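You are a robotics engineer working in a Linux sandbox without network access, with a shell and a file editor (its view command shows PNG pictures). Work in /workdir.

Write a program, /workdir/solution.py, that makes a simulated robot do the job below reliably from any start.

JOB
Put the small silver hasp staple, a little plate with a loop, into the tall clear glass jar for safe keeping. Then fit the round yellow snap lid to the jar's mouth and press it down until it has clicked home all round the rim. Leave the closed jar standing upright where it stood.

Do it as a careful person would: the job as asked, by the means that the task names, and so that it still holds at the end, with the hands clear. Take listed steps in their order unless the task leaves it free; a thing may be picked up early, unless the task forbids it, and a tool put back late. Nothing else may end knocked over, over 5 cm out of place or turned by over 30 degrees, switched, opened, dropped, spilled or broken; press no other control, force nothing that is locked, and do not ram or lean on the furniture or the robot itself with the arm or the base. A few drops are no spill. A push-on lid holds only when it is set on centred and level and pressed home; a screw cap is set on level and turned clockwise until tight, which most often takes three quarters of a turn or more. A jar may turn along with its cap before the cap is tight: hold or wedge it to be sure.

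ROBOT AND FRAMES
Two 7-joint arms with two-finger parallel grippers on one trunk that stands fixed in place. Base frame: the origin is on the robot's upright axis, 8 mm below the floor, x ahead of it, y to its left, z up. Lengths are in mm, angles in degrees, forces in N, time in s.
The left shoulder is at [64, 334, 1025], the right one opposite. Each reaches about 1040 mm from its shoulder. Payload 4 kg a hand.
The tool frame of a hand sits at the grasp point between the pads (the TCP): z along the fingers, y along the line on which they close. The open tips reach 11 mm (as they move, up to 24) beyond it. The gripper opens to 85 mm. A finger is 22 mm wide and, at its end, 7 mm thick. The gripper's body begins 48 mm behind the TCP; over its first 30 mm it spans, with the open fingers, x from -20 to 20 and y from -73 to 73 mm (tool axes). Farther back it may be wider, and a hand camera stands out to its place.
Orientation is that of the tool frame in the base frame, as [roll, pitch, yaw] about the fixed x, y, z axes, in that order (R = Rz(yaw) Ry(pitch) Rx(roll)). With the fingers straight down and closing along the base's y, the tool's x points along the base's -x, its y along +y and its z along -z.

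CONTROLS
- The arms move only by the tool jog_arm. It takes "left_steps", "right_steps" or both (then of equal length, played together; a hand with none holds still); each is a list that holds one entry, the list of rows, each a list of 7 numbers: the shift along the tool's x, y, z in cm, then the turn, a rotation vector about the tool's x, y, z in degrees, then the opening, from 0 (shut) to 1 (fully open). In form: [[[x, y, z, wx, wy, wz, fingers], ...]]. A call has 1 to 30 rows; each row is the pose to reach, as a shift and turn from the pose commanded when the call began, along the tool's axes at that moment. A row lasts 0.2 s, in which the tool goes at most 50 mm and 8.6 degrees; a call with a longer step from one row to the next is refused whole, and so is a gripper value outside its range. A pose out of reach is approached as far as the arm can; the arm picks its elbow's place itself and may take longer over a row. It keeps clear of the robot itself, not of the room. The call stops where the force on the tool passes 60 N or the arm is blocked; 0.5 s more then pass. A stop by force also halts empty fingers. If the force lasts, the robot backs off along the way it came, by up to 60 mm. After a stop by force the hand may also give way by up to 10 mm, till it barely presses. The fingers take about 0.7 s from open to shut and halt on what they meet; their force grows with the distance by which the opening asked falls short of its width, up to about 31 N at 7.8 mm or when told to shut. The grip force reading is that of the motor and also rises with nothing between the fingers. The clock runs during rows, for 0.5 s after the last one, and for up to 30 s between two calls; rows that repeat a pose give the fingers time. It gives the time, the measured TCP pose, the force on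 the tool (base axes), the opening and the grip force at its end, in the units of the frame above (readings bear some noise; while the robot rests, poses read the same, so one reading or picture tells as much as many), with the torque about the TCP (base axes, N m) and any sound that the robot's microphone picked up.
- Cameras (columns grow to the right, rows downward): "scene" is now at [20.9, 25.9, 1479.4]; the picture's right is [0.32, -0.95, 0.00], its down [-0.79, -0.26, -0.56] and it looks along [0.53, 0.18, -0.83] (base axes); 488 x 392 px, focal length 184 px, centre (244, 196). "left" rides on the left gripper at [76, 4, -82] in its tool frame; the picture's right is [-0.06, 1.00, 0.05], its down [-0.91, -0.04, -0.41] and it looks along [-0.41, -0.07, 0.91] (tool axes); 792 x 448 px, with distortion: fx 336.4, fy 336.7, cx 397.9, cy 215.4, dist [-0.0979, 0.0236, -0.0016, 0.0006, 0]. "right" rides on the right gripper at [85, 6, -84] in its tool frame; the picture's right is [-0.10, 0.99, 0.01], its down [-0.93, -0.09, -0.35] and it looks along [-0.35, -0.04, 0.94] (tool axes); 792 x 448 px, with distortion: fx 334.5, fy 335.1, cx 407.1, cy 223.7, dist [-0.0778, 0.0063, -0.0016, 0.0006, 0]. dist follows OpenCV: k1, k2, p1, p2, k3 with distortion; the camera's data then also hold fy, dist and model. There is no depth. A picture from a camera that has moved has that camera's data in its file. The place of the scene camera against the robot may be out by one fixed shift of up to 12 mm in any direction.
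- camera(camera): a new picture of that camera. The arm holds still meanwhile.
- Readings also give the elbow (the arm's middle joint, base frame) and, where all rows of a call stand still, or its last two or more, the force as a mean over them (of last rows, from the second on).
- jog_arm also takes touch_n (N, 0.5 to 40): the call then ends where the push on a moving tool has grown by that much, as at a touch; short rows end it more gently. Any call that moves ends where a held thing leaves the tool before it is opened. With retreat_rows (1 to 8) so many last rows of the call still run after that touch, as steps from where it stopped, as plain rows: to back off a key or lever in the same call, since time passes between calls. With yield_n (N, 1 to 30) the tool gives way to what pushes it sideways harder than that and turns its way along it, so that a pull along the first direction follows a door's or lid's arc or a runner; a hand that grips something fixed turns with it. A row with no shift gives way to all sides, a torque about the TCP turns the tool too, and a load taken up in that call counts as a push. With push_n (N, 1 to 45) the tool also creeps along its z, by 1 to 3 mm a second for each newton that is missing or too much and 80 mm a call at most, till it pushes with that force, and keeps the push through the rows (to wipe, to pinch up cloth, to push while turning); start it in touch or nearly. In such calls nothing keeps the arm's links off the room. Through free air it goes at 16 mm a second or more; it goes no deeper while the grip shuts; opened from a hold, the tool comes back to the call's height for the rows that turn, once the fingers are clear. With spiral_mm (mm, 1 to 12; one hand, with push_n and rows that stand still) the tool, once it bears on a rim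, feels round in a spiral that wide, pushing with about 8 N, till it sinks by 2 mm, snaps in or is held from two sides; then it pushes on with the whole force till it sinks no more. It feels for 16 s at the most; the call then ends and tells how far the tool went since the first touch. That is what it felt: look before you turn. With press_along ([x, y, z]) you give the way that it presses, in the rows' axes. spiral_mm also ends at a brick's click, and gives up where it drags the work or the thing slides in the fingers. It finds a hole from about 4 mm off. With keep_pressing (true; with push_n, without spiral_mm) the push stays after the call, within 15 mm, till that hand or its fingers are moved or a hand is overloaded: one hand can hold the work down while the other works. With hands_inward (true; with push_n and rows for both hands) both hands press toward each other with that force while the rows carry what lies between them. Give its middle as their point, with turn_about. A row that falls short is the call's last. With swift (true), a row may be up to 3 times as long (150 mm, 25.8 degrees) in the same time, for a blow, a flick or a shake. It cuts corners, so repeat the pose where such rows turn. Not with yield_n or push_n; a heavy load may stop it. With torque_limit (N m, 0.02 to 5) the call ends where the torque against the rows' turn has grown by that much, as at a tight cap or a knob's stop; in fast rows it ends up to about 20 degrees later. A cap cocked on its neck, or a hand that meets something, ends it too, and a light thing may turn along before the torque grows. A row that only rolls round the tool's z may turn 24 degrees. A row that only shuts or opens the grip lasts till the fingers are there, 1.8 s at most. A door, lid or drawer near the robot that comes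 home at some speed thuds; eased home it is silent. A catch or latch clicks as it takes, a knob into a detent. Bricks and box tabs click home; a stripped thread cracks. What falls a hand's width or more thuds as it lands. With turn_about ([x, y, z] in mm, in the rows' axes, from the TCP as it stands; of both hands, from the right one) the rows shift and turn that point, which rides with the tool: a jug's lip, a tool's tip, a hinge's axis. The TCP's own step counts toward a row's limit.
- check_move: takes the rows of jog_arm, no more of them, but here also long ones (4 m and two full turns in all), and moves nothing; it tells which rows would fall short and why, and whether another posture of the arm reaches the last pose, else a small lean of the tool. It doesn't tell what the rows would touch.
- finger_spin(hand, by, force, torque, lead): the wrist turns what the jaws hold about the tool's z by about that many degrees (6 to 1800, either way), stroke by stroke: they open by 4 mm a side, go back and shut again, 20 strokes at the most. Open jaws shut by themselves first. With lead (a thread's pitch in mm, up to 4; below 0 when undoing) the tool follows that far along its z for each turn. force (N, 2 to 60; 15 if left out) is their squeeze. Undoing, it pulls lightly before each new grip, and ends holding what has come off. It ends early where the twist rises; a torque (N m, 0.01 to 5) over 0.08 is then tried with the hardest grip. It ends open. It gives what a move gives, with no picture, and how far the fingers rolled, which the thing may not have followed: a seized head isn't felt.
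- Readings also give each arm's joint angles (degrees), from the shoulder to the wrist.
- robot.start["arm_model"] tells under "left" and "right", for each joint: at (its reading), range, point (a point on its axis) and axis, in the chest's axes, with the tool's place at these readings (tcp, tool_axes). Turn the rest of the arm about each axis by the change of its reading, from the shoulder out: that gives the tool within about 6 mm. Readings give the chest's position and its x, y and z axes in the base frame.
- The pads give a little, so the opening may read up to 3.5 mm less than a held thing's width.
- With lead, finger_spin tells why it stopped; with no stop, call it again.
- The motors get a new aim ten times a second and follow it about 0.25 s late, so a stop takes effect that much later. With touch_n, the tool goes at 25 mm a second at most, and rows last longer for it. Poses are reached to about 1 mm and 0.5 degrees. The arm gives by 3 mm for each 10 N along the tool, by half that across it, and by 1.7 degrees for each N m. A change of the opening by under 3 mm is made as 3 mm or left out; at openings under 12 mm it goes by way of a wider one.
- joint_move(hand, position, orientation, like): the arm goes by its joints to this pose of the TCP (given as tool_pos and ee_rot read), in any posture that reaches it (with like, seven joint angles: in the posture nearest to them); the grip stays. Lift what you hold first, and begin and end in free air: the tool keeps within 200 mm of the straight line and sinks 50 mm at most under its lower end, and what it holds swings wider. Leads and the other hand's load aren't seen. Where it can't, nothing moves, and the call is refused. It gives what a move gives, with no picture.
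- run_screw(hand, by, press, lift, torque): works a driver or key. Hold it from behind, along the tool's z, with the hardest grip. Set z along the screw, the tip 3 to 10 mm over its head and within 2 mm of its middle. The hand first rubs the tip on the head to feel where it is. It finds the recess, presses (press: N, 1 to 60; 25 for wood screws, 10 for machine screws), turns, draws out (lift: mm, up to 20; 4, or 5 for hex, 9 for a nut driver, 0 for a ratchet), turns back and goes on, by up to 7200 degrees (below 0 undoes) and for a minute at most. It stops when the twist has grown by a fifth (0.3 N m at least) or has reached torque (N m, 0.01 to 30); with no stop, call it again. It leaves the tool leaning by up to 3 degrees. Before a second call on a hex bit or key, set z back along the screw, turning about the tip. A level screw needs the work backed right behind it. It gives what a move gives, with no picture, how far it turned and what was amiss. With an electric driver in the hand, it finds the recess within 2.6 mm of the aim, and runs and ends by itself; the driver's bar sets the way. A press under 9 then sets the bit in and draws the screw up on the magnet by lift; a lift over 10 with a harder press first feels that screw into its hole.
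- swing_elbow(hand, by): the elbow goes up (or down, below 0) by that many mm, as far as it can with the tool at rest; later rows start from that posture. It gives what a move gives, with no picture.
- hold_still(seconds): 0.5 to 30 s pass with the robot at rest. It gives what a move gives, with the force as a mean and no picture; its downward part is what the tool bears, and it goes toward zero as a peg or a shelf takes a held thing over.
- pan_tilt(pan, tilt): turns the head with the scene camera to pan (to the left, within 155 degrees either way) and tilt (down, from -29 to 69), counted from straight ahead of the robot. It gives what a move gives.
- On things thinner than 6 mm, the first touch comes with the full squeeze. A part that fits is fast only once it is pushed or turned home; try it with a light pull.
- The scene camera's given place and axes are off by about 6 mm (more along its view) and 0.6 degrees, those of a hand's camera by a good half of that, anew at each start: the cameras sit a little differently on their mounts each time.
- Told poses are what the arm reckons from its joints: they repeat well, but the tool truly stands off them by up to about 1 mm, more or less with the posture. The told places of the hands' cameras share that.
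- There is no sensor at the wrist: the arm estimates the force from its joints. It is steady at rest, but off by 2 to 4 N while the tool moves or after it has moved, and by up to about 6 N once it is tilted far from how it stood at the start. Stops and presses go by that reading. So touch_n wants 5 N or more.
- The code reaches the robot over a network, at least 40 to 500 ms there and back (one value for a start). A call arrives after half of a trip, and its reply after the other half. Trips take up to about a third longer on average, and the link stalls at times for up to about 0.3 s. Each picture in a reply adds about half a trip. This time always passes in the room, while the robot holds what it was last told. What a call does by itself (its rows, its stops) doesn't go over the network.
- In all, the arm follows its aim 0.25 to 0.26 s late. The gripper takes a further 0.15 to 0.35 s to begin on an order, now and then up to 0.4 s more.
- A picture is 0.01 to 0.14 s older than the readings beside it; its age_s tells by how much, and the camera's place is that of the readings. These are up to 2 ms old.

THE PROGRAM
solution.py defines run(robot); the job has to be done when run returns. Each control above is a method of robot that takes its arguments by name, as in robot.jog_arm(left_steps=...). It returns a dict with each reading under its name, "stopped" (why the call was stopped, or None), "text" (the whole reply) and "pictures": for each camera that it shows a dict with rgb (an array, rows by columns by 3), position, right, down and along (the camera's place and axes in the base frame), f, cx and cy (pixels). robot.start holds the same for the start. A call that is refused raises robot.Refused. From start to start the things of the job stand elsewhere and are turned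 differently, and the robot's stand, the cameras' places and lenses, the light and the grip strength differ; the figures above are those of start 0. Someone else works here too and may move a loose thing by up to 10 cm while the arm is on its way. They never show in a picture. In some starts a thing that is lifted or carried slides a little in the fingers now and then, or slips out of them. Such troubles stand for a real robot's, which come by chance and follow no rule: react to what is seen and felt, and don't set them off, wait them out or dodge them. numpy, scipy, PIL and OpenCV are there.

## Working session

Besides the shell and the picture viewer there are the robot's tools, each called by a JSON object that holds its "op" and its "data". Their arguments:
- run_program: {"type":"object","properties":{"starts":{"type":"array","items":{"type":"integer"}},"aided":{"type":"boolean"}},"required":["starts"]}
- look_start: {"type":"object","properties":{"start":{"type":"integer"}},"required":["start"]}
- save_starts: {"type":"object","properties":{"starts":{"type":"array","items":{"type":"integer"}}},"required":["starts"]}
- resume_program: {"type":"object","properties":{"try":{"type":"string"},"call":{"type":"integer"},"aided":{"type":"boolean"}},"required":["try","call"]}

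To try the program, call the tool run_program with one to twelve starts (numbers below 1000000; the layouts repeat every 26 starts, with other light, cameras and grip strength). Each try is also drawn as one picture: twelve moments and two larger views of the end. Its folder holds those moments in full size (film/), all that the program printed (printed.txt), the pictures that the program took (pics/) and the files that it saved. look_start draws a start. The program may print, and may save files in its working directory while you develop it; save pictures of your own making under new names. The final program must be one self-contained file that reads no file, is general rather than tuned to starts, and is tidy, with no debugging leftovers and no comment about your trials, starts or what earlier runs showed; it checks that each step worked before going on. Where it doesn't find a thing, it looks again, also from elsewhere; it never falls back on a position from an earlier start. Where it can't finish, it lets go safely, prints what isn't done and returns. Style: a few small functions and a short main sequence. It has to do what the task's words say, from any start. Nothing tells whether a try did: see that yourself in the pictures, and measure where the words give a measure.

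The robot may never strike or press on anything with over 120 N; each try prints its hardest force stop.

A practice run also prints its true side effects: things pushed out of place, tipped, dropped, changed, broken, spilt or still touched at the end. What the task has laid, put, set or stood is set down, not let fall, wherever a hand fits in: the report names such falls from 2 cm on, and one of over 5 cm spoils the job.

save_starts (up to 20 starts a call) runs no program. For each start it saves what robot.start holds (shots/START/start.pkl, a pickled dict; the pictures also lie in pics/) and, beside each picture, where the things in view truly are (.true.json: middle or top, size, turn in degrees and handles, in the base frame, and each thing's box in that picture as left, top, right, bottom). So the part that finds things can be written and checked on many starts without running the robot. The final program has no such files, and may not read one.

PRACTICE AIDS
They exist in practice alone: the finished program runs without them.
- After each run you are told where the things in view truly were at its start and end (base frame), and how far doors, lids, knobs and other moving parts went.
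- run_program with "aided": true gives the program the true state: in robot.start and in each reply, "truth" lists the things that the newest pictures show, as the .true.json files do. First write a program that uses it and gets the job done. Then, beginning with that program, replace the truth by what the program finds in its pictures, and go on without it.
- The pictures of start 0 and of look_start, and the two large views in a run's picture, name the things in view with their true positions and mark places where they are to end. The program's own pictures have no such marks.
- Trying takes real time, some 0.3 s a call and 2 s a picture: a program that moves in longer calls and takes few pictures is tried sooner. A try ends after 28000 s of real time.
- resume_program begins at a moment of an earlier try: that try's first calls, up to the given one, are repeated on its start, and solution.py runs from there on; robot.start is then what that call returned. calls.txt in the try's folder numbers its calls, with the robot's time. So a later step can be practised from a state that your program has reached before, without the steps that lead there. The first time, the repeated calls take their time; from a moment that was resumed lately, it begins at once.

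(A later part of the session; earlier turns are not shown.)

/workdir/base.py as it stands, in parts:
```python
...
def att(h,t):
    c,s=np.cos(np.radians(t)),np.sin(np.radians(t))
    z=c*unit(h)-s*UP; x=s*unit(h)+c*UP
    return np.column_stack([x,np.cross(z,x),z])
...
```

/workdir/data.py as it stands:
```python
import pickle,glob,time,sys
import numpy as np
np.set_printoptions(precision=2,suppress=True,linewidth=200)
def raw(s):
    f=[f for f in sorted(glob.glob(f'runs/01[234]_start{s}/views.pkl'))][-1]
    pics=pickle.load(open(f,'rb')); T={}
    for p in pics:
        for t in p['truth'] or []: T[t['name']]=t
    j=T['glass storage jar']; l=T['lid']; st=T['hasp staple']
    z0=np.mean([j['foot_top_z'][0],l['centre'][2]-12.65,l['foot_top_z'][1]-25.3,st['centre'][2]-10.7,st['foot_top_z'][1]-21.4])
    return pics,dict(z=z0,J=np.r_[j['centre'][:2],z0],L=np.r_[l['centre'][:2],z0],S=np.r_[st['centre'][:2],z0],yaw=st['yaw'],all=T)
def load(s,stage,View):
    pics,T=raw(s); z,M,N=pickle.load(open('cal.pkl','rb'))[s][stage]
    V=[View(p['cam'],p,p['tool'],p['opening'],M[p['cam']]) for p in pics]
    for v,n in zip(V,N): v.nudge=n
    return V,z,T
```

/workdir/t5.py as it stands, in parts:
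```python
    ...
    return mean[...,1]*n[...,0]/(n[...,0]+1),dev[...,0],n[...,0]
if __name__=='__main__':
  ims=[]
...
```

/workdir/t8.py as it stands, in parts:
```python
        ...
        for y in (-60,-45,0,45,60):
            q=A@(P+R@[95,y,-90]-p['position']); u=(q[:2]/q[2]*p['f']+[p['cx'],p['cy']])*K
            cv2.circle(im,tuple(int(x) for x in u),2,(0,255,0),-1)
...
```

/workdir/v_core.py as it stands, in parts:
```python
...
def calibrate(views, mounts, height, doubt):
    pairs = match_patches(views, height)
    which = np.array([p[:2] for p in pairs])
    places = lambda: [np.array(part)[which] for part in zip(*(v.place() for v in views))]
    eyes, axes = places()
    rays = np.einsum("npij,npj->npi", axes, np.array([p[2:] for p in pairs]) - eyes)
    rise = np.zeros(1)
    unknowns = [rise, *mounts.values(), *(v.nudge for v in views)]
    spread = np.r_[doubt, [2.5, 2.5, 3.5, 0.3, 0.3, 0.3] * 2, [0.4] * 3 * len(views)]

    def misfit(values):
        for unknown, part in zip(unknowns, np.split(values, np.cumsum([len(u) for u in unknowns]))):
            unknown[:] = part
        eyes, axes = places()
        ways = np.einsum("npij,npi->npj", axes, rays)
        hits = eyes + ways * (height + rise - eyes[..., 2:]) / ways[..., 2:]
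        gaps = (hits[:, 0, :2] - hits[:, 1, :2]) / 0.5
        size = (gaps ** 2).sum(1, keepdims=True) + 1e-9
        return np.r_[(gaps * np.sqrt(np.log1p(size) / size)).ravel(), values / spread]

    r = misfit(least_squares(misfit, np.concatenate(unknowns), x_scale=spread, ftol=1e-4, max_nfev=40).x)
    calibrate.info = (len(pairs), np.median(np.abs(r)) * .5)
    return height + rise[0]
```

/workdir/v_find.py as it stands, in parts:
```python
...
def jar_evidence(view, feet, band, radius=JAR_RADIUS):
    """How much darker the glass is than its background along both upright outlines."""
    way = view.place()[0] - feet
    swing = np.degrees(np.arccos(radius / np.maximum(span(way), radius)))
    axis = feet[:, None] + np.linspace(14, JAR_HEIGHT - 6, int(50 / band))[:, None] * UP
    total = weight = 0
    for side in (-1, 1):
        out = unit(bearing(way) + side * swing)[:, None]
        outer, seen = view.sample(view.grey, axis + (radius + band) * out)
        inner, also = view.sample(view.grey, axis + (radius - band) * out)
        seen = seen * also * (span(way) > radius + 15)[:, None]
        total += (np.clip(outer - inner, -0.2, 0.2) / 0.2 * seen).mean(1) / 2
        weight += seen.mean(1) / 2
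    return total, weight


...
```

```bash
cd /workdir && cat t2.py; mkdir -p parts && cat > parts/a_geometry.py <<'E'
"""Put the hasp staple into the glass jar, then fit the snap lid and press it home.

The lid is wider than a gripper opens, so both hands carry it between their open fingertips.
Lengths are in mm and angles in degrees. A hand's pose is (position, rotation matrix) in the base
frame; a thing's foot is the middle of its underside.
"""
from collections import namedtuple
from functools import partial
from itertools import product

import cv2
import numpy as np
from scipy import ndimage
from scipy.optimize import least_squares
from scipy.spatial.transform import Rotation

UP = np.array([0.0, 0.0, 1.0])
HANDS = ("left", "right")
SIDE = {"left": 1, "right": -1}
SHOULDER = {hand: np.array([64.0, 334.0 * SIDE[hand], 1025.0]) for hand in HANDS}
ARM_REACH, HAND_LENGTH, JAWS_OPEN = 718, 310, 85

JAR_RADIUS, JAR_HEIGHT = 50.0, 164.0
LID_RADIUS, LID_HEIGHT, PLUG_HEIGHT = 49.5, 25.0, 9.5
SEATED_HEIGHT = JAR_HEIGHT - PLUG_HEIGHT + 1
# How the staple can lie: its plate's level half width, other half width, slope and middle's height.
STAPLE_LIES = ((15, 11, 0, 1.5), (11, 15, 53, 13), (15, 11, 80, 11))

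PINCH_POINT, PINCH_JAWS = np.array([0.0, 0.0, 16.0]), 50
RIM_PITCH, RIM_JAWS, RIM_HEIGHT, RIM_GAP, RIM_SQUEEZE = 45, 60, 18.5, 12, 13
TRAVEL_HEIGHT, CARRY_HEIGHT = 225, 190

WORK_MIDDLE, WORK_HALF = np.array([720.0, 0.0, 0.0]), (270, 560, 0)
# Position, heading and pitch of the left and the right hand while they photograph the bench.
LOOKOUTS = ((((520, 310, 1090), -5, 38), ((520, -230, 1090), 10, 38)),
            (((610, 110, 1070), 20, 48), ((680, -370, 1050), 70, 32)),
            (((680, 450, 1050), -70, 32), ((610, -20, 1070), -20, 48)))
LOOKOUT_SHIFTS = ((0, 0, 0), (30, 110, 0), (30, -110, 0), (-60, 0, 0))
BRIGHT, BLUE = np.float32([1, 1, 1]) / 3, np.float32([-0.6, -0.4, 1])

Staple = namedtuple("Staple", "score foot yaw")


class Setback(Exception):
    """A step's check has failed."""


# ---------------------------------------------------------------- geometry

def unit(heading):
    angle = np.radians(heading)
    return np.stack([np.cos(angle), np.sin(angle), 0 * angle], -1)


def bearing(way):
    return np.degrees(np.arctan2(way[..., 1], way[..., 0]))


def span(way):
    return np.hypot(way[..., 0], way[..., 1])


def grid(middle, half, step):
    axes = [np.arange(-(h // s), h // s + 1) * s for h, s in np.broadcast(half, step)]
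    return (middle + np.stack(np.meshgrid(*axes, indexing="ij"), -1)).squeeze()


def attitude(heading, pitch, lean=0):
    """Fingers along the heading and pitched down, camera on top, the whole hand leaning sideways."""
    return Rotation.from_euler("yxz", [pitch, lean, heading], degrees=True).as_matrix()[:, ::-1] * [1, -1, 1]


def tip_reach(jaws):
    """How far the fingertips stand beyond the TCP."""
    return np.sqrt(57.5 ** 2 - (jaws / 2 - 5.5) ** 2) - 33


def pose_with(tool_point, place, turn):
    return place - turn @ tool_point, turn


def rim_pose(foot, heading, gap=0):
    """Both fingertips' upper corners on the lid's rim, or a gap short of it."""
    place = foot + RIM_HEIGHT * UP - (np.sqrt(LID_RADIUS ** 2 - RIM_JAWS ** 2 / 4) + gap) * unit(heading)
    return pose_with([11, 0, tip_reach(RIM_JAWS)], place, attitude(heading, RIM_PITCH))


def can_reach(hand, pose):
    return np.linalg.norm(pose[0] - HAND_LENGTH * pose[1][:, 2] - SHOULDER[hand]) < ARM_REACH


def hand_balls(pose, jaws):
    """Middles and radii of balls that cover the fingers, knuckles, camera and wrist."""
    half, tip = jaws / 2, tip_reach(jaws)
    one_side = [(0, half + 3, tip - 9, 12), (0, half + 8, tip - 30, 15), (0, half / 2 + 30, tip - 55, 18),
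                (0, half / 4 + 44, -65, 20), (88, 0, -95, 26), (58, 30, -155, 22), (-35, 0, -82, 24),
                *((0, 0, z, 47) for z in range(-115, -HAND_LENGTH, -38))]
    balls = np.array([(x, y * side, z, r) for x, y, z, r in one_side for side in (-1, 1)])
    return pose[0] + balls[:, :3] @ pose[1].T, balls[:, 3]


def clearance(pose, jaws, foot, height):
    """Distance from a hand to the wall of the jar, or to the rim of the lid."""
    middles, radii = hand_balls(pose, jaws)
    above = np.maximum(middles[:, 2] - foot[2] - height, 0)
    return (np.hypot(span(middles - foot) - JAR_RADIUS + 2, above) - radii - 2).min()


E
cat > parts/b_vision.py <<'E'
# ---------------------------------------------------------------- pictures

class View:
    """A hand camera's picture, with corrections to the camera's place and a mask over the hands."""

    def __init__(self, hand, picture, poses, jaws, mount):
        self.picture, self.mount, self.nudge = picture, mount, np.zeros(3)
        self.colour = np.log(picture["rgb"].astype(np.float32) + 12)
        self.grey = self.colour.mean(2)
        self.free = np.zeros(self.grey.shape, np.float32)
        self.free[3:-3, 3:-3] = 1
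        for other in HANDS:
            (self.mask_fingers if other == hand else self.mask_hand)(poses[other], jaws[other])

    def mask_fingers(self, pose, jaws):
        half, tip = jaws / 2, tip_reach(jaws)
        outline = [(14, half - 4, tip + 4), (14, half + 15, tip + 4), (14, half - 4, tip - 45),
                   (24, half + 38, tip - 45), (24, 76, -50), (24, 0, -50)]
        for side in (-1, 1):
            finger = np.array([(x * face, y * side, z) for x, y, z in outline for face in (-1, 1)])
            pixels = self.project(pose[0] + finger @ pose[1].T)
            cv2.fillConvexPoly(self.free, cv2.convexHull(pixels.astype(np.int32)), 0)

    def mask_hand(self, pose, jaws):
        middles, radii = hand_balls(pose, jaws)
        eye, axes = self.place()
        for pixel, radius, depth in zip(self.project(middles), radii, (middles - eye) @ axes[2]):
            if depth > 2 * radius:
                cv2.circle(self.free, pixel.astype(int).tolist(), int(1.3 * radius * self.picture["f"] / depth), 0, -1)

    def place(self):
        told = np.array([self.picture[name] for name in ("right", "down", "along")])
        turn = Rotation.from_rotvec(self.mount[3:], degrees=True).as_matrix()
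        return self.picture["position"] + self.mount[:3] @ told + self.nudge, turn @ told

    def project(self, points):
        eye, axes = self.place()
        x, y, z = np.moveaxis((points - eye) @ axes.T, -1, 0)
        x, y = x / np.maximum(z, 1), y / np.maximum(z, 1)
        lens = self.picture
        k1, k2, p1, p2, k3 = lens["dist"]
        r2 = np.minimum(x * x + y * y, 4)
        gain = 1 + r2 * (k1 + r2 * (k2 + r2 * k3)) + np.clip(2 * (p1 * y + p2 * x), -0.1, 0.1)
        return np.stack([lens["f"] * (x * gain + p2 * r2) + lens["cx"],
                         lens["fy"] * (y * gain + p1 * r2) + lens["cy"]], -1) - 0.5

    def sample(self, image, points):
        """The image's values at these points of the room, and whether each is in sight."""
        pixels = self.project(points).astype(np.float32)
        return (cv2.remap(image, pixels, None, cv2.INTER_LINEAR, borderMode=cv2.BORDER_REPLICATE),
                cv2.remap(self.free, pixels, None, cv2.INTER_NEAREST))


def blur(image, sigma):
    return cv2.GaussianBlur(image, (0, 0), sigma)


def texture(view, points, sigma=0.7):
    flat, seen = view.sample(blur(view.grey, sigma), points)
    detail = blur(flat, 0.8) - blur(flat, 4)
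    return detail / np.sqrt(blur(detail ** 2, 3) + 1e-5) * seen, seen


def agreement(views, points):
    """Near 1 where the views show the same texture at a level sheet of points, else near 0."""
    maps, seen = np.array([texture(view, points, 2) for view in views]).swapaxes(0, 1)
    power = (maps ** 2).sum(0)
    return blur(maps.sum(0) ** 2 - power, 4) / (blur((seen.sum(0) - 1) * power, 4) + 0.3)


def vertex(before, peak, after):
    return 0.5 * (before - after) / (before - 2 * peak + after - 1e-9)


def match_patches(views, middle, step=1.5, wide=22, slack=9):
    """Patches of bench seen twice: both views' numbers and where each view puts the patch."""
    points = grid(middle, WORK_HALF, step)
    maps, seen = zip(*(texture(view, points) for view in views))
    eyes = np.array([view.place()[0] for view in views])
    for row, col in product(*(range(wide, size - wide, 20) for size in points.shape[:2])):
        window, spot = np.s_[row - wide:row + wide + 1, col - wide:col + wide + 1], points[row, col]
        nearest = [k for k in np.argsort(np.linalg.norm(eyes - spot, axis=1)) if seen[k][window].all()]
        for a, b in ((a, b) for n, a in enumerate(nearest[:2]) for b in nearest[n + 1:]):
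            fit = cv2.matchTemplate(maps[b][window], maps[a][window][slack:-slack, slack:-slack], cv2.TM_CCOEFF_NORMED)
            i, j = np.unravel_index(fit.argmax(), fit.shape)
            if fit[i, j] > 0.6 and 0 < min(i, j) and max(i, j) < 2 * slack:
                shift = [i + vertex(*fit[i - 1:i + 2, j]) - slack, j + vertex(*fit[i, j - 1:j + 2]) - slack, 0]
                yield a, b, spot, spot + step * np.array(shift)


def calibrate(views, mounts, middle, doubt):
    """Adjust the cameras' places until the views agree on the bench top; return its height."""
    matches = list(match_patches(views, middle))
    if len(matches) < 30:
        raise Setback("the bench top can't be made out")
    pairs = np.array([match[:2] for match in matches])
    rise = np.zeros(1)
    unknowns = [rise, *mounts.values(), *(view.nudge for view in views)]
    spread = np.r_[doubt, [2.5, 2.5, 3.5, 0.3, 0.3, 0.3] * 2, [0.4] * 3 * len(views)]

    def places():
        return [np.array(part)[pairs] for part in zip(*(view.place() for view in views))]

    def misfit(values):
        for unknown, part in zip(unknowns, np.split(values, np.cumsum([len(u) for u in unknowns]))):
            unknown[:] = part
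        eyes, axes = places()
        ways = np.einsum("npij,npi->npj", axes, rays)
        hits = eyes + ways * (middle[2] + rise - eyes[..., 2:]) / ways[..., 2:]
        gaps = (hits[:, 0, :2] - hits[:, 1, :2]) / 0.5
        size = (gaps ** 2).sum(1, keepdims=True) + 1e-9
        return np.r_[(gaps * np.sqrt(np.log1p(size) / size)).ravel(), values / spread]

    old_eyes, old_axes = places()
    rays = np.einsum("npij,npj->npi", old_axes, np.array([match[2:] for match in matches]) - old_eyes)
    misfit(least_squares(misfit, np.concatenate(unknowns), x_scale=spread, ftol=1e-4, max_nfev=40).x)
    return middle[2] + rise[0]


# ---------------------------------------------------------------- finding things

def jar_evidence(view, feet, band):
    """How much darker the glass is than its background along both upright outlines."""
    way = view.place()[0] - feet
    swing = np.degrees(np.arccos(JAR_RADIUS / np.maximum(span(way), JAR_RADIUS)))
    axis = feet[:, None] + np.linspace(14, JAR_HEIGHT - 6, int(50 / band))[:, None] * UP
    total = weight = 0
    for side in (-1, 1):
        out = unit(bearing(way) + side * swing)[:, None]
        outer, seen = view.sample(view.grey, axis + (JAR_RADIUS + band) * out)
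        inner, also = view.sample(view.grey, axis + (JAR_RADIUS - band) * out)
        seen = seen * also * (span(way) > JAR_RADIUS + 15)[:, None]
        total += (np.clip((outer - inner) / 0.2, -1, 1) * seen).mean(1) / 2
        weight += seen.mean(1) / 2
    return total, weight


def lid_evidence(view, poses, band):
    """How much yellower the lid is than what shows just beyond its edge; a pose is foot and two slopes."""
    out = unit(np.arange(0, 360, 5 * max(band, 1)))
    near = (view.place()[0] - poses[:, :3]) @ out.T > LID_RADIUS + 10
    heights = np.where(near, PLUG_HEIGHT, LID_HEIGHT - 1) + LID_RADIUS * poses[:, 3:] @ out[:, :2].T
    axis = poses[:, None, :3] + heights[..., None] * UP
    yellow = view.colour @ (0.5 * BRIGHT - BLUE)
    outer, seen = view.sample(yellow, axis + (LID_RADIUS + band) * out)
    inner, also = view.sample(yellow, axis + (LID_RADIUS - band) * out)
    return (np.tanh((inner - outer) / 0.25) * seen * also).mean(1), (seen * also).mean(1)


def plate_evidence(lie, view, poses, band):
    """How clearly all four edges of the staple's plate show; a pose is foot and yaw."""
    across, along, slope, height = lie
    first = unit(poses[:, 3])
    second = unit(poses[:, 3] + 90) * np.cos(np.radians(slope)) + UP * np.sin(np.radians(slope))
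    image = view.colour @ np.c_[BRIGHT / 0.15, BLUE / 0.08]
    scores, seen = [], 1
    for out, reach, way, length in ((first, across, second, along), (second, along, first, across)):
        line = poses[:, None, :3] + height * UP + np.linspace(3 - length, length - 3, 8)[:, None] * way[:, None]
        for side in (-1, 1):
            outer, free = view.sample(image, line + side * (reach + band) * out[:, None])
            step = view.sample(image, line + side * (reach - band) * out[:, None])[0] - outer
            halves = np.tanh(step).reshape(-1, 2, 4, 2).mean(2)
            scores.append((abs(halves[..., 0]) + halves[..., 1]) / 2)
            seen = seen * free.mean(1)
    return np.sort(np.hstack(scores), 1)[:, :6].mean(1) * seen, seen


def search(views, evidence, pose, half, step, bands):
    """The pose with the best evidence and its score, sought on ever finer grids."""
    for band in bands:
        poses = grid(pose, half, step).reshape(-1, len(pose))
        total, weight = np.hstack([np.sum([evidence(view, part, band) for view in views], 0)
                                   for part in np.array_split(poses, len(poses) // 8000 + 1)])
        scores = total / (weight + 0.15 * len(views))
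        pose, half, step = poses[scores.argmax()], np.minimum(half, step), np.divide(step, 2)
    return pose, scores.max()


def fit_level_lid(views, foot, half):
    pose, score = search(views, lid_evidence, [*foot, 0, 0], [*half, 0, 0], 5, (4, 3, 2, 2))
    return score, pose[:3]


def fit_near_lid(views, foot):
    """Foot and slopes of a lid right under both cameras."""
    pose, score = search(views, lid_evidence, [*foot, 0, 0], (6, 6, 12, 0.1875, 0.1875),
                         (2, 2, 4, 0.0625, 0.0625), (2, 1.2, 0.7, 0.7))
    if score < 0.25:
        raise Setback("the lid is not seen between the hands")
    return pose[:3], np.r_[pose[3:], 0]


def fit_staple(views, foot):
    fits = [search(views, partial(plate_evidence, lie), [*foot, 0], (10, 10, 0, 180 if lie[2] else 90),
                   (2, 2, 1, 12), (2.5, 1.5, 1.5)) for lie in STAPLE_LIES]
    pose, score = max(fits, key=lambda fit: fit[1])
    return Staple(score, pose[:3], pose[3])


def metal_glints(views, middle, half, count):
    """Strength and place of small spots that are bluer than the bench and shine anew in each view."""
    points = grid(middle + 3 * UP, half, 2)
    details, seen = [], []
    for view in views:
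        flat, free = view.sample(view.colour @ np.c_[BRIGHT, BLUE], points)
        coarse = ndimage.median_filter(blur(flat, 1)[1::3, 1::3], (11, 11, 1))
        details.append(flat - cv2.resize(coarse, flat.shape[1::-1]))
        seen.append(cv2.erode(free, np.ones((9, 9)))[..., None])
    details, seen = np.array(details), np.array(seen)
    mean = (details * seen).sum(0) / (seen.sum(0) + 1e-6)
    change = (abs(details - mean) * seen).sum(0) / (seen.sum(0) + 0.5)
    metal = np.sqrt(np.clip(mean[..., 1], 0, 0.2) * np.minimum(change[..., 0] + 0.2 * abs(mean[..., 0]), 0.3))
    blob = blur(metal, 3) - 1.5 * blur(metal, 12)
    peaks = blob == ndimage.maximum_filter(blob, 21)
    best = np.argsort(-blob[peaks])[:count]
    return list(zip(blob[peaks][best], points[peaks][best] - 3 * UP))


E
cat parts/a_geometry.py parts/b_vision.py > vis.py
cat > t11.py <<'E'
from data import *
from vis import *
def load2(s,stage=0):
    pics,T=raw(s); z,M,N=pickle.load(open('cal.pkl','rb'))[s][stage]
    V=[View(p['cam'],p,{q['cam']:q['tool'] for q in (p,pics[k^1])},{q['cam']:q['opening'] for q in (p,pics[k^1])},M[p['cam']]) for k,p in enumerate(pics)]
    for v,n in zip(V,N): v.nudge=n
    return V,z,T
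if __name__=='__main__':
  print(attitude(30,40)); import base; print(base.att(30,40)); np.set_printoptions(precision=2)
  for s in range(int(sys.argv[1]),26,2):
    V,z,T=load2(s); t0=time.time(); mid=WORK_MIDDLE+z*UP; W=V[:6]
    zr=max(np.arange(680.0,900,4),key=lambda h:agreement(W,grid(WORK_MIDDLE+h*UP,WORK_HALF,5)).mean())
    J,js=search(W,jar_evidence,mid,WORK_HALF,5,(4,3,2,1,1)); ls,L=fit_level_lid(W,mid,WORK_HALF)
    P=grid(mid,WORK_HALF,4); A=agreement(W,P)
    G=metal_glints(W,mid,WORK_HALF,4); o=[]
    for g,p in G:
        f=fit_staple(W,p); d=span(P-p)
        o.append(('*' if span(f.foot-T['S'])<5 else '')+'%.3f/%.2f/%.2f'%(g,f.score,A[(d>30)&(d<60)].mean()))
    print(s,round(zr-T['z']),(J-T['J'])[:2].round(1),round(js,2),(L-T['L'])[:2].round(1),round(ls,2),*o,round(time.time()-t0),flush=True)
E
(OMP_NUM_THREADS=1 python3 t11.py 0 > tmp/o0.txt & OMP_NUM_THREADS=1 python3 t11.py 1 > tmp/o1.txt; wait); cat tmp/o0.txt; tail -13 tmp/o1.txt
```

```text
from data import *
from v_core import *
out={}
for s in range(26):
    pics,T=raw(s); M={h:np.zeros(6) for h in HANDS}; t0=time.time()
    V=[View(p['cam'],p,p['tool'],p['opening'],M[p['cam']]) for p in pics]
    z=z1=rough_bench_height(V[:6]); t1=time.time()
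    z=calibrate(V[:6],M,z,30); z=z2=calibrate(V[:6],M,z,30); c6=(z,{h:M[h].copy() for h in HANDS},[v.nudge.copy() for v in V])
    z3=calibrate(V,M,z,30)
    z=calibrate(V,M,T['z'],.4)
    out[s]=[c6,(z,M,[v.nudge for v in V])]
    print(s,np.array([z1,z2,z3,z])-T['z'],np.array(calibrate.info),np.std([v.nudge for v in V],0),round(time.time()-t1,1))
pickle.dump(out,open('cal.pkl','wb'))
[[ 0.56  0.5   0.66]
 [ 0.32 -0.87  0.38]
 [ 0.77 -0.   -0.64]]
[[ 0.6  0.5  0.7]
 [ 0.3 -0.9  0.4]
 [ 0.8 -0.  -0.6]]
0 -4 [0.8 0.6] 0.66 [-0.5  0.4] 0.69 *0.132/0.56/0.76 0.088/0.29/0.77 0.060/0.24/0.81 0.057/0.18/0.38 3
2 3 [-0.4 -0.6] 0.7 [-0.6  0. ] 0.67 *0.149/0.65/0.71 0.064/0.33/0.83 0.059/0.26/0.17 0.058/0.37/0.42 3
4 2 [0.1 0.6] 0.6 [ 1.4 -0.5] 0.62 *0.142/0.64/0.74 0.096/0.32/0.56 0.088/0.26/0.66 0.081/0.19/0.70 3
6 -2 [-0.3  0.9] 0.69 [-0.1 -0.5] 0.61 *0.097/0.48/0.71 0.087/0.31/0.57 0.079/0.17/0.77 0.075/0.30/0.23 3
8 0 [0.4 1.1] 0.7 [-0.1  0.2] 0.65 *0.125/0.55/0.74 0.117/0.29/0.79 0.080/0.30/0.79 0.075/0.23/0.88 3
10 -2 [-0.9  0.5] 0.75 [-0.9  0.6] 0.69 0.093/0.13/0.73 *0.090/0.47/0.59 0.083/0.28/0.81 0.067/0.32/0.83 3
12 -3 [-0.2  0.2] 0.71 [0.1 0.4] 0.64 *0.146/0.61/0.75 0.080/0.37/0.68 0.062/0.18/0.90 0.055/0.32/0.70 3
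14 1 [0.1 1.3] 0.71 [1.1 1.6] 0.47 *0.133/0.62/0.62 0.096/0.23/0.78 0.084/0.42/0.83 0.074/0.42/0.89 3
16 -1 [ 0.4 -0.3] 0.66 [ 0.1 -0.5] 0.7 *0.154/0.59/0.74 0.098/0.32/0.63 0.091/0.14/0.70 0.066/0.22/0.70 3
18 -2 [0.8 0.5] 0.6 [1.9 0.1] 0.69 *0.103/0.45/0.47 0.071/0.15/0.75 0.063/0.35/0.90 0.055/0.18/0.89 3
20 0 [-0.2  0.8] 0.65 [2. 1.] 0.57 *0.149/0.63/0.81 0.080/0.25/0.61 0.074/0.22/0.75 0.069/0.22/0.71 3
22 3 [-0.6 -0.5] 0.6 [ 0.2 -0.4] 0.55 *0.152/0.61/0.67 0.090/0.19/0.76 0.081/0.40/0.90 0.079/0.30/0.72 3
24 -5 [0.4 0.4] 0.78 [2.8 1. ] 0.58 *0.156/0.69/0.83 0.096/0.22/0.70 0.056/0.31/0.70 0.048/0.33/0.87 3
1 -2 [-1.1  0.5] 0.73 [-0.9  0.8] 0.62 *0.156/0.69/0.77 0.077/0.39/0.90 0.071/0.23/0.46 0.070/0.20/0.37 3
3 -3 [-0.9 -0.3] 0.71 [-0.5 -1. ] 0.59 *0.134/0.61/0.61 0.081/0.28/0.88 0.076/0.18/0.69 0.063/0.20/0.40 3
5 -1 [0.9 0.8] 0.68 [-0.6  1.2] 0.54 *0.147/0.63/0.57 0.081/0.40/0.88 0.079/0.45/0.80 0.067/0.23/0.87 3
7 -2 [-0.3  0.2] 0.43 [-0.6  0.6] 0.65 0.132/0.44/0.82 *0.122/0.50/0.49 0.097/0.16/0.71 0.066/0.17/0.63 3
9 -4 [-0.1 -0.4] 0.62 [1.1 0. ] 0.71 *0.154/0.63/0.72 0.066/0.18/0.63 0.065/0.34/0.85 0.061/0.24/0.54 3
11 1 [0.6 0.3] 0.47 [2.1 0.2] 0.59 *0.124/0.50/0.78 0.091/0.25/0.70 0.076/0.18/0.35 0.075/0.20/0.67 3
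13 0 [-1.4  0.2] 0.6 [-2.2 -0.1] 0.65 *0.136/0.59/0.74 0.089/0.39/0.90 0.048/0.11/0.81 0.043/0.15/0.72 3
15 -4 [ 0.6 -0.8] 0.64 [-0.5  0.5] 0.66 *0.123/0.49/0.60 0.064/0.20/0.89 0.059/0.35/0.80 0.057/0.11/0.74 3
17 -3 [ 1.1 -0.4] 0.71 [0.4 0.6] 0.51 *0.151/0.62/0.60 0.074/0.40/0.91 0.065/0.21/0.57 0.064/0.20/0.77 3
19 -3 [-0.2 -0.5] 0.65 [1.1 0.5] 0.58 *0.149/0.57/0.73 0.119/0.29/0.62 0.067/0.40/0.73 0.067/0.22/0.42 3
21 -3 [-0.2  1.1] 0.61 [ 2.  -0.1] 0.73 *0.143/0.60/0.80 0.098/0.27/0.79 0.078/0.26/0.51 0.073/0.16/0.72 3
23 -1 [ 1.1 -0.3] 0.63 [1.8 1. ] 0.67 *0.107/0.44/0.08 0.098/0.20/0.69 0.077/0.25/0.43 0.067/0.17/0.68 3
25 -1 [-0.8  0.4] 0.6 [-0.4  0.2] 0.48 *0.139/0.55/0.71 0.091/0.23/0.83 0.087/0.36/0.58 0.085/0.20/0.51 3
```

```bash
cd /workdir && cat > parts/c_robot.py <<'E'
# ---------------------------------------------------------------- robot and scene

class Arms:
    """Moves the hands to poses in the base frame and keeps the newest readings."""

    def __init__(self, robot):
        self.robot, self.reading, self.snapped = robot, robot.start, False
        self.aim = {hand: self.pose(hand) for hand in HANDS}
        self.jaws = dict.fromkeys(HANDS, JAWS_OPEN)

    def pose(self, hand):
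        turn = Rotation.from_euler("xyz", self.reading[hand + "_ee_rot"], degrees=True)
        return np.array(self.reading[hand + "_tool_pos"]), turn.as_matrix()

    def opening(self, hand):
        return self.reading[hand + "_opening"]

    def load(self):
        """The upward force on both hands together."""
        return sum(self.reading[hand + "_wrist_force"][2] for hand in HANDS)

    def corners(self, hand, edge):
        """The upper (edge 1) or lower (edge -1) corners of a hand's two fingertips."""
        (position, turn), jaws = self.pose(hand), self.opening(hand)
        return np.array([position + turn @ [11 * edge, side * jaws / 2, tip_reach(jaws)] for side in (-1, 1)])

    def unfold(self, goals):
        """Go by the joints into a posture with the elbows up."""
        for hand, (position, turn) in goals.items():
            angles = Rotation.from_matrix(turn).as_euler("xyz", degrees=True)
            self.reading = self.robot.joint_move(hand=hand, position=position.tolist(), orientation=angles.tolist(),
                                                 like=[0, 10, 0, 80, 0, 50, 0])
            self.aim[hand] = self.pose(hand)

    def move(self, goals, jaws=None, step=40, rest=0, give=6, **options):
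        """Go straight to the goals; True unless the move was stopped or ended more than `give` off."""
        changes = {}
        for hand, (position, turn) in goals.items():
            start, axes = self.aim[hand]
            self.jaws[hand] = self.jaws[hand] if jaws is None else jaws
            changes[hand] = axes.T @ (position - start), Rotation.from_matrix(axes.T @ turn).as_rotvec(degrees=True)
        count = min(int((np.linalg.norm(list(changes.values()), axis=2) / [step, 8]).max()) + 1, 30 - rest)
        shares = [min(row / count, 1) for row in range(1, count + rest + 1)]
        for hand, (shift, turn) in changes.items():
            options[hand + "_steps"] = [[[*s * shift / 10, *s * turn, self.jaws[hand] / JAWS_OPEN] for s in shares]]
        self.reading = self.robot.jog_arm(**options)
        self.snapped |= any(line.startswith("heard") and "snap" in line for line in self.reading["text"].splitlines())
        arrived = [hand for hand in goals
                   if not self.reading["stopped"] and np.linalg.norm(self.pose(hand)[0] - goals[hand][0]) < give]
        self.aim.update({hand: goals[hand] if hand in arrived else self.pose(hand) for hand in goals})
        return len(arrived) == len(goals)

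    def go(self, goals, **options):
        """A move that has to arrive."""
        if not self.move(goals, **options):
            raise Setback(self.reading["stopped"] or "a hand fell short of its goal")

    def shifted(self, hands, by):
        return {hand: (self.aim[hand][0] + by, self.aim[hand][1]) for hand in hands}

    def rise(self, height):
        """Lift each hand straight up until its TCP is at least this high."""
        goals = {hand: (position + (height - position[2]) * UP, turn)
                 for hand, (position, turn) in self.aim.items() if position[2] < height - 1}
        if goals and not self.move(goals, step=20):
            self.move(goals, step=20)


def lookout(stands, shift=0):
    return {hand: (np.add(position, shift), attitude(heading, pitch))
            for hand, (position, heading, pitch) in zip(HANDS, stands)}


def parked():
    return {hand: (np.array([480.0, 430.0 * SIDE[hand], 1120.0]), attitude(0, 40)) for hand in HANDS}


class Scene:
    """What is known of the bench and the things on it."""

    def __init__(self, arms):
        self.arms, self.mounts = arms, {hand: np.zeros(6) for hand in HANDS}
        self.bench = self.middle = self.jar = self.lid = None
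        self.doubt, self.misses, self.views, self.false_staples = 30, 0, [], []

    def look(self, hands=HANDS):
        poses = {hand: self.arms.pose(hand) for hand in HANDS}
        jaws = {hand: self.arms.opening(hand) for hand in HANDS}
        return [View(hand, self.arms.robot.camera(camera=hand)["pictures"][hand], poses, jaws, self.mounts[hand])
                for hand in hands]

    def missing(self, thing):
        """Note a failed search, so that the next survey is made from elsewhere."""
        self.misses += 1
        return Setback(f"the {thing} is not to be seen")

    def survey(self):
        """Photograph the bench from six places and find its height, the jar and the lid."""
        shift = LOOKOUT_SHIFTS[self.misses % len(LOOKOUT_SHIFTS)]
        middle, self.views = WORK_MIDDLE + shift, []
        for stands in LOOKOUTS:
            self.arms.move(lookout(stands, shift))
            self.views += self.look()
        if self.bench is None:
            self.bench = max(np.arange(680.0, 900, 4),
                             key=lambda z: agreement(self.views, grid(middle + z * UP, WORK_HALF, 5)).mean())
        for _ in range(2):
            self.bench = calibrate(self.views, self.mounts, middle + self.bench * UP, self.doubt)
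        self.middle = middle + self.bench * UP
        self.jar, score = search(self.views, jar_evidence, self.middle, WORK_HALF, 5, (4, 3, 2, 1, 1))
        if score < 0.3:
            raise self.missing("jar")
        score, self.lid = max(fit_level_lid(self.views, self.middle, WORK_HALF),
                              fit_level_lid(self.views, self.jar + SEATED_HEIGHT * UP, (40, 40, 0)), key=lambda fit: fit[0])
        if score < 0.3:
            raise self.missing("lid")

    def check_jar(self, views):
        total, weight = np.sum([jar_evidence(view, self.jar[None], 2) for view in views], 0)[:, 0]
        if weight > 0.5 and total < 0.2 * weight:
            raise Setback("the jar has moved")

    def find_staple(self):
        def merit(glint, staple):
            doubts = sum(span(staple.foot - spot) < 15 for spot in self.false_staples)
            return glint * staple.score / (1 + (span(staple.foot - self.jar) / 800) ** 2) / (1 + doubts)

        found = [(glint, fit_staple(self.views, spot)) for glint, spot in metal_glints(self.views, self.middle, WORK_HALF, 6)]
        return max(found, key=lambda pair: merit(*pair))[1]

    def bench_outline(self):
        points = grid(self.middle, WORK_HALF, 4)
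        return cv2.convexHull(points[agreement(self.views, points) > 0.75][:, :2].astype(np.float32))

    def in_jar(self, spot):
        return span(spot - self.jar) < JAR_RADIUS


# ---------------------------------------------------------------- planning

def plan_reach(spots, jaws, obstacles, yaw=None):
    """The hand and attitude that best get down to these spots, if possible with the jaws along a yaw."""
    options = []
    for hand, heading, pitch, lean in product(HANDS, range(-100, 101, 5), (45, 55, 65), (0, -15, 15)):
        turn = attitude(heading, pitch, lean)
        poses = [pose_with(PINCH_POINT, spot + 14 * UP, turn) for spot in spots]
        if all(can_reach(hand, (position + (TRAVEL_HEIGHT - 14) * UP, turn)) for position, _ in poses):
            room = min(clearance(pose, jaws, *obstacle) for pose in poses for obstacle in obstacles)
            skew = 0 if yaw is None else abs((heading - yaw) % 180 - 90)
            way = spots[0] - SHOULDER[hand]
            strain = 0.03 * abs(heading - bearing(way)) + 0.03 * span(way) - 0.1 * pitch + 0.4 * abs(lean)
            if room > 0:
                options.append((min(room, 25) - 0.15 * skew - strain, hand, turn))
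    if not options:
        raise Setback("no hand can get there")
    return max(options, key=lambda option: option[0])[1:]


def rim_grips(foot, jar):
    """Pairs of headings from which the left and the right hand can hold the lid at this foot."""
    lifted = np.r_[foot[:2], jar[2] + CARRY_HEIGHT]
    free = [[heading for heading in range(-114, 115, 3) if can_reach(hand, rim_pose(lifted, heading))
             and (foot[2] > jar[2] + JAR_HEIGHT / 2 or clearance(rim_pose(foot, heading), RIM_JAWS, jar, JAR_HEIGHT) > 12)]
            for hand in HANDS]
    return [np.array(pair) for pair in product(*free) if 120 <= pair[1] - pair[0] <= 168]


def spread(headings):
    return headings[1] - headings[0]


def widest(grips):
    return max(map(spread, grips), default=0)


def plan_carry(scene):
    """Headings for taking the lid and for setting it on: widely spread, with little turn between."""
    ends = rim_grips(scene.lid, scene.jar), rim_grips(scene.jar + SEATED_HEIGHT * UP, scene.jar)
    width = min(map(widest, ends))
    if not width:
        raise Setback("both hands can't reach round the lid")
    pairs = product(*([grip for grip in grips if spread(grip) == width] for grips in ends))
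    return min(pairs, key=lambda pair: abs(pair[0][0] - pair[1][0]) + 0.5 * abs(pair[1].mean()))


def plan_slide(scene):
    """The nearest place on the bench to which the lid can slide and where both hands get round it."""
    outline = scene.bench_outline()
    for spot in sorted(grid(scene.lid, (200, 200, 0), 20).reshape(-1, 3), key=lambda spot: span(spot - scene.lid))[1:]:
        passing = span(np.linspace(scene.lid, spot, 20) - scene.jar)
        if (cv2.pointPolygonTest(outline, spot[:2].tolist(), True) > LID_RADIUS
                and passing.min() >= min(passing[0], JAR_RADIUS + LID_RADIUS + 20)
                and widest(rim_grips(spot, scene.jar)) >= 153):
            return spot
    raise Setback("there is no room to take the lid with both hands")


E
cat > parts/d_task.py <<'E'
# ---------------------------------------------------------------- the staple

def pick_staple(arms, scene, staple):
    hand, turn = plan_reach([staple.foot], PINCH_JAWS, [(scene.jar, JAR_HEIGHT), (scene.lid, LID_HEIGHT)], staple.yaw)

    def above(height):
        return {hand: pose_with(PINCH_POINT, staple.foot + height * UP, turn)}

    arms.go(parked() | above(TRAVEL_HEIGHT), jaws=PINCH_JAWS)
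    scene.check_jar(scene.look([hand]))
    arms.go(above(60), step=10, touch_n=10)
    near = fit_staple(scene.look([hand]), staple.foot)
    if near.score < 0.38:
        scene.false_staples.append(staple.foot)
        raise scene.missing("staple")
    staple = near
    arms.go(above(30), step=10, touch_n=8)
    arms.move(above(-8), step=2, touch_n=6)
    floor = arms.corners(hand, -1)[:, 2].min() - 7 * abs(turn[2, 1]) + 0.3
    if abs(floor - scene.bench) > min(7, 2.5 + scene.doubt):
        raise Setback("the fingers did not come down on the bench beside the staple")
    scene.bench, scene.doubt = floor, 0.4
    arms.move(arms.shifted([hand], (6 - 10 * abs(turn[2, 1])) * UP))
    arms.move(arms.shifted([hand], 0), jaws=0, rest=2)
    arms.rise(scene.bench + TRAVEL_HEIGHT + 15)
    return hand


def holds_staple(arms, hand):
    return arms.jaws[hand] == 0 and 0.3 < arms.opening(hand) < 35


def lower_into_jar(arms, scene, hand):
    """Reach as deep into the jar as the hand fits, and let the staple go there."""
    heading = bearing(scene.jar - SHOULDER[hand])
    overs = [pose_with(PINCH_POINT, scene.jar + TRAVEL_HEIGHT * UP + ahead * unit(heading), attitude(heading, pitch))
             for pitch, ahead in ((80, 7), (72, 12), (65, 15), (58, 18), (51, 18), (45, 18))]
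    position, turn = next((pose for pose in overs if can_reach(hand, pose)), overs[-1])
    depth = next(d for d in range(60, 150, 2) if clearance((position - (d + 2) * UP, turn), 16, scene.jar, JAR_HEIGHT) < 2)
    arms.go(parked() | {hand: (position, turn)}, step=20)
    scene.check_jar(scene.look([hand]))
    arms.go(arms.shifted([hand], -depth * UP), step=5, touch_n=7)
    if not holds_staple(arms, hand):
        raise Setback("the staple has slipped from the fingers")
    arms.move(arms.shifted([hand], 0), jaws=arms.opening(hand) + 14, rest=4)
    arms.rise(scene.bench + TRAVEL_HEIGHT + 15)
    arms.move(arms.shifted(HANDS, 0), jaws=JAWS_OPEN)


def stow_staple(arms, scene):
    hand = next((hand for hand in HANDS if holds_staple(arms, hand)), None)
    if not hand:
        staple = scene.find_staple()
        if scene.in_jar(staple.foot):
            return
        hand = pick_staple(arms, scene, staple)
    if not holds_staple(arms, hand):
        raise Setback("the fingers came up without the staple")
    lower_into_jar(arms, scene, hand)


# ---------------------------------------------------------------- the lid

def slide_lid(arms, scene):
    """Draw the lid over the bench with a fingertip, to where both hands can take it."""
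    spot = plan_slide(scene)
    hand, turn = plan_reach([scene.lid + 20 * UP, spot + 20 * UP], 0, [(scene.jar, JAR_HEIGHT)])

    def above(height):
        return {hand: pose_with([-11, 0, tip_reach(0)], scene.lid + height * UP, turn)}

    arms.go(parked() | above(TRAVEL_HEIGHT), jaws=0)
    arms.go(above(LID_HEIGHT + 12), step=10, touch_n=10)
    if arms.move(above(LID_HEIGHT - 16), step=2, touch_n=6):
        raise Setback("the fingertip did not meet the lid")
    arms.move(arms.shifted([hand], -8 * UP), step=3, give=40)
    arms.move(arms.shifted([hand], spot - scene.lid), step=6, give=40)
    arms.rise(scene.bench + TRAVEL_HEIGHT + 15)
    arms.move(arms.shifted(HANDS, 0), jaws=JAWS_OPEN)


def round_lid(foot, headings, gap=0, squeeze=0):
    """Poses of both hands at the lid's rim: a gap short of it, or driven against it."""
    across = unit(headings.mean() + 90)
    return {hand: rim_pose(foot - SIDE[hand] * squeeze * across, heading, gap) for hand, heading in zip(HANDS, headings)}


def felt_lid(arms):
    """The lid's foot, from the circle through the four fingertips."""
    corners = np.vstack([arms.corners(hand, 1) for hand in HANDS])
    middle = corners.mean(0)
    flat = (corners - middle)[:, :2]
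    middle[:2] += np.linalg.lstsq(np.c_[2 * flat, np.ones(4)], (flat ** 2).sum(1), rcond=None)[0][:2]
    if abs(span(corners - middle).mean() - LID_RADIUS) > 4.5:
        raise Setback("the lid is not between the hands")
    return middle - RIM_HEIGHT * UP


def carry_lid(arms, foot, headings, step=15, trim=0):
    """Move the squeezed lid; `trim` lifts the left hand against the right."""
    goals = {hand: (position + SIDE[hand] * trim * UP, turn)
             for hand, (position, turn) in round_lid(foot, headings, squeeze=RIM_SQUEEZE).items()}
    for _ in range(3):
        arrived = arms.move(goals, step=step, rest=1, give=40)
        felt = felt_lid(arms)
        if arrived:
            return felt
    raise Setback("the hands are held up")


def take_lid(arms, scene, headings):
    arms.go(round_lid(np.r_[scene.lid[:2], scene.bench + CARRY_HEIGHT + 15], headings, RIM_GAP), jaws=RIM_JAWS)
    views = scene.look()
    scene.check_jar(views)
    score, foot = fit_level_lid(views, scene.lid, (10, 10, 0))
    if score < 0.3:
        raise Setback("the lid has moved")
    arms.go(round_lid(foot + UP, headings, RIM_GAP), step=8, touch_n=10)
    foot[:2] = fit_near_lid(scene.look(), foot)[0][:2]
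    arms.move(round_lid(foot, headings, 1), step=4)
    carry_lid(arms, foot, headings, step=4)
    return foot


def set_lid_on(arms, scene, headings):
    """Centre the lid over the mouth and lower it; where it rides on the rim, try toward its low side."""
    target, error, trim = scene.jar + (JAR_HEIGHT + 5) * UP, np.zeros(3), 0
    for _ in range(5):
        for _ in range(4):
            miss = target - carry_lid(arms, target + error, headings, 5, trim)
            if np.linalg.norm(miss) < 0.5:
                break
            error += miss
            trim -= 0.35 * sum(SIDE[hand] * arms.corners(hand, 1)[:, 2].mean() for hand in HANDS)
        felt = carry_lid(arms, target + error - (PLUG_HEIGHT + 7) * UP, headings, 2, trim)
        foot, slope = fit_near_lid(scene.look(), felt)
        if span(slope) < 0.05:
            return felt
        target -= 2.5 * slope / span(slope)
    raise Setback("the lid does not sink into the jar's mouth")


def release_lid(arms):
    goals = {hand: (arms.pose(hand)[0] - RIM_GAP * unit(bearing(turn[:, 2])), turn) for hand, (_, turn) in arms.aim.items()}
    for _ in range(3):
        if arms.move(goals, step=4):
            break
    arms.rise(scene.bench + TRAVEL_HEIGHT + 15)


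def press_lid(arms, scene, top, headings):
    """Press with four fingertips spaced round the lid, harder and harder until it snaps."""
    across = unit(headings.mean() + 90)
    spots = {hand: top + 27 * SIDE[hand] * across for hand in HANDS}
    arms.go({hand: pose_with([-11, 0, tip_reach(40)], spots[hand] + 14 * UP, attitude(heading, 40))
             for hand, heading in zip(HANDS, headings)}, jaws=40, step=15)
    arms.go(arms.shifted(HANDS, -8 * UP), step=4, rest=2)
    idle = arms.load()
    for _ in range(12):
        drifts = {hand: (arms.corners(hand, -1).mean(0) - spots[hand]) * [1, 1, 0] for hand in HANDS}
        arms.move({hand: (position - 6 * UP - drifts[hand], turn) for hand, (position, turn) in arms.aim.items()},
                  step=3, rest=2, give=80)
        if arms.load() - idle > (42 if arms.snapped else 65):
            break
    arms.move({hand: pose_with([-11, 0, tip_reach(40)], spots[hand] + 14 * UP, arms.aim[hand][1]) for hand in HANDS}, step=4)
    if not arms.snapped:
        raise Setback("the lid did not snap")


def close_jar(arms, scene):
    if widest(rim_grips(scene.lid, scene.jar)) < 138 and not scene.in_jar(scene.lid):
        slide_lid(arms, scene)
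        scene.survey()
    first, last = plan_carry(scene)
    foot = take_lid(arms, scene, first)
    start, end = (np.r_[spot[:2], scene.bench + CARRY_HEIGHT] for spot in (foot, scene.jar))
    for share in (0, 1 / 3, 2 / 3, 1):
        carry_lid(arms, start + share * (end - start), first + share * (last - first))
    foot = set_lid_on(arms, scene, last)
    release_lid(arms)
    press_lid(arms, scene, np.r_[foot[:2], scene.bench + SEATED_HEIGHT + LID_HEIGHT], last)


# ---------------------------------------------------------------- the job

def persist(step, arms, scene, tries=5):
    """Survey the bench and try the step, anew after each setback."""
    for _ in range(tries):
        try:
            scene.survey()
            step(arms, scene)
            return True
        except (Setback, arms.robot.Refused) as setback:
            print(f"{step.__name__}: {setback}")
        finally:
            arms.rise(scene.bench + TRAVEL_HEIGHT + 15)
            arms.move(arms.shifted([hand for hand in HANDS if not holds_staple(arms, hand)], 0), jaws=JAWS_OPEN)
    return False


def run(robot):
    arms = Arms(robot)
    scene = Scene(arms)
    arms.unfold(lookout(LOOKOUTS[0]))
    if not persist(stow_staple, arms, scene):
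        print("Not done: the staple is not in the jar, and the lid is not on.")
    elif not persist(close_jar, arms, scene):
        print("Not done: the staple is in the jar, but the lid is not pressed home.")
    else:
        print("Done: the staple is in the jar and the lid has snapped home.")
    arms.move(parked())
E
cat > parts/z_dev.py <<'E'


# ======== dev logging
import pickle as _pk, inspect as _in
np.set_printoptions(precision=2, suppress=True, linewidth=220)
_LOG=open('log.txt','w'); _PICS=[]; _T={}
def _log(*a): print(*a,file=_LOG,flush=True)
def _who(): return '/'.join(f.function for f in _in.stack()[2:5] if not f.function.startswith(('_','<','go','persist','run')))
def _truth(rep):
    for t in rep.get('truth') or []:
        if t['name'] in ('lid','glass storage jar','hasp staple'):
            v=(t['centre'],t['tilt'],t['yaw'])
            if _T.get(t['name'])!=v: _T[t['name']]=v; _log('      TRUTH',t['name'],*v)
_move=Arms.move
def _m(self,goals,**kw):
    ok=_move(self,goals,**kw); r=self.reading
    _log(r['clock'],_who(),kw,ok,r['stopped'] or '',[l for l in r['text'].splitlines() if l.startswith('heard')] or '')
    for h in goals: _log('     ',h[0],self.pose(h)[0],'err',(self.pose(h)[0]-goals[h][0]).round(1),'hd',round(bearing(goals[h][1][:,2])),'F',r[h+'_wrist_force'],'op',r[h+'_opening'],np.round(r[h+'_joint angles']).astype(int))
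    return ok
Arms.move=_m
def _look(self,hands=HANDS):
    poses={h:self.arms.pose(h) for h in HANDS}; jaws={h:self.arms.opening(h) for h in HANDS}; out=[]
    for h in hands:
        rep=self.arms.robot.camera(camera=h); _truth(rep); v=View(h,rep['pictures'][h],poses,jaws,self.mounts[h]); out.append(v)
        p=dict(rep['pictures'][h]); p['rgb']=cv2.imencode('.png',p['rgb'])[1]
        _PICS.append(dict(hand=h,picture=p,poses=poses,jaws=jaws,mount=v.mount,nudge=v.nudge,who=_who(),truth=dict(_T),bench=self.bench,jar=self.jar)); _log('   pic',len(_PICS)-1,h)
    return out
Scene.look=_look
def _wrap(name,fmt=lambda r:r):
    f=globals()[name]
    def _g(*a,**k):
        r=f(*a,**k); _log('  ',name,_who(),fmt(r)); return r
    globals()[name]=_g
for _n in ('calibrate','fit_staple','felt_lid','plan_carry','plan_slide'): _wrap(_n)
_wrap('plan_reach',lambda r:(r[0],round(bearing(r[1][:,2])),r[1][2]))
_wrap('metal_glints',lambda r:np.array([g for g,p in r])*100)
_search=search
def search(views,ev,*a):
    r=_search(views,ev,*a)
    if hasattr(ev,'__name__'): _log('   search',ev.__name__,_who(),r[0][:3],(r[0][3:]*100),round(r[1],2))
    return r
_cj=Scene.check_jar
def _c(self,views):
    _log('   check_jar',np.sum([jar_evidence(v,self.jar[None],2) for v in views],0)[:,0]); _cj(self,views)
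Scene.check_jar=_c
_run=run
def run(robot):
    try: _run(robot)
    finally: _pk.dump(_PICS,open('views.pkl','wb'))
E
cat > mk.sh <<'E'
cat parts/[a-d]_*.py > main.py
cat main.py "$@" > solution.py
python3 -c "import main"
E
sh mk.sh parts/z_dev.py; wc -l main.py
```

```text
734 main.py
```

{"op": "run_program", "data": {"starts": [1,13], "aided": true}}

```text
start 1: the program crashed; ended at 135 s after 58 calls; force stops 0; side effects: none; picture: runs/015_start1/film.png
truly, at the start (base frame, mm): hasp staple middle [777.0, 283.0, 785.0], turned 75.0 degrees; glass storage jar middle [737.0, -33.0, 856.0], turned -55.0 degrees
truly, at the end (base frame, mm): glass storage jar middle [737.0, -33.0, 856.0], turned -55.0 degrees; lid middle [737.0, -33.0, 943.0], turned -89.0 degrees; punched disc middle [874.0, 151.0, 775.0], turned -30.0 degrees; punched disc middle [861.0, 175.0, 775.0], turned -24.0 degrees; punched disc middle [841.0, 213.0, 775.0], turned -68.0 degrees; old punched disc middle [863.0, 213.0, 775.0], turned -87.0 degrees; old punched disc middle [909.0, 171.0, 775.0], turned 9.0 degrees; punched disc middle [965.0, 130.0, 775.0], turned -36.0 degrees; old punched disc middle [938.0, 193.0, 775.0], turned 22.0 degrees; punched disc middle [966.0, 142.0, 775.0], turned -46.0 degrees; old punched disc middle [932.0, 211.0, 775.0], turned -80.0 degrees; old punched disc middle [946.0, 194.0, 775.0], turned -81.0 degrees; old punched disc middle [925.0, 223.0, 775.0], turned -32.0 degrees; old punched disc middle [958.0, 179.0, 775.0], turned -27.0 degrees; punched disc middle [916.0, 235.0, 775.0], turned -86.0 degrees; punched disc middle [912.0, 246.0, 775.0], turned -80.0 degrees
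truly, parts that move: hinge leaf turns from 0 (shut) to -180 (open) degrees: -14.5 at the start, -14.5 to -14.5 on the way, -14.5 at the end; front bolt guide slides from 29 (shut) to 85 (open) mm: 29.2 at the start, 29.2 to 29.2 on the way, 29.2 at the end; rear bolt guide slides from -85 (shut) to -21 (open) mm: -72.1 at the start, -72.1 to -72.1 on the way, -72.1 at the end
Traceback (most recent call last):
  File "solution.py", line 782, in run
    try: _run(robot)
         ~~~~^^^^^^^
  File "solution.py", line 730, in run
    elif not persist(close_jar, arms, scene):
             ~~~~~~~^^^^^^^^^^^^^^^^^^^^^^^^
  File "solution.py", line 714, in persist
    step(arms, scene)
    ~~~~^^^^^^^^^^^^^
  File "solution.py", line 703, in close_jar
    release_lid(arms)
    ~~~~~~~~~~~^^^^^^
  File "solution.py", line 671, in release_lid
    arms.rise(scene.bench + TRAVEL_HEIGHT + 15)
              ^^^^^
NameError: name 'scene' is not defined. Did you mean: 'Scene'?

start 13: the program ran to its end; ended at 204 s after 93 calls; force stops 0; side effects: none; picture: runs/015_start13/film.png
truly, at the start (base frame, mm): hasp staple middle [872.0, 35.0, 791.0], turned -174.0 degrees; glass storage jar middle [763.0, -179.0, 862.0], turned -79.0 degrees
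truly, at the end (base frame, mm): hasp staple middle [774.0, -187.0, 796.0], turned -126.0 degrees; glass storage jar middle [763.0, -179.0, 862.0], turned -79.0 degrees
truly, parts that move: kitchen scale tare button slides from 0 (shut) to 2 (open) mm: -0 at the start, -0 to -0 on the way, -0 at the end
stow_staple: the staple is not to be seen
close_jar: there is no room to take the lid with both hands
close_jar: there is no room to take the lid with both hands
close_jar: there is no room to take the lid with both hands
close_jar: there is no room to take the lid with both hands
close_jar: there is no room to take the lid with both hands
Not done: the staple is in the jar, but the lid is not pressed home.
```

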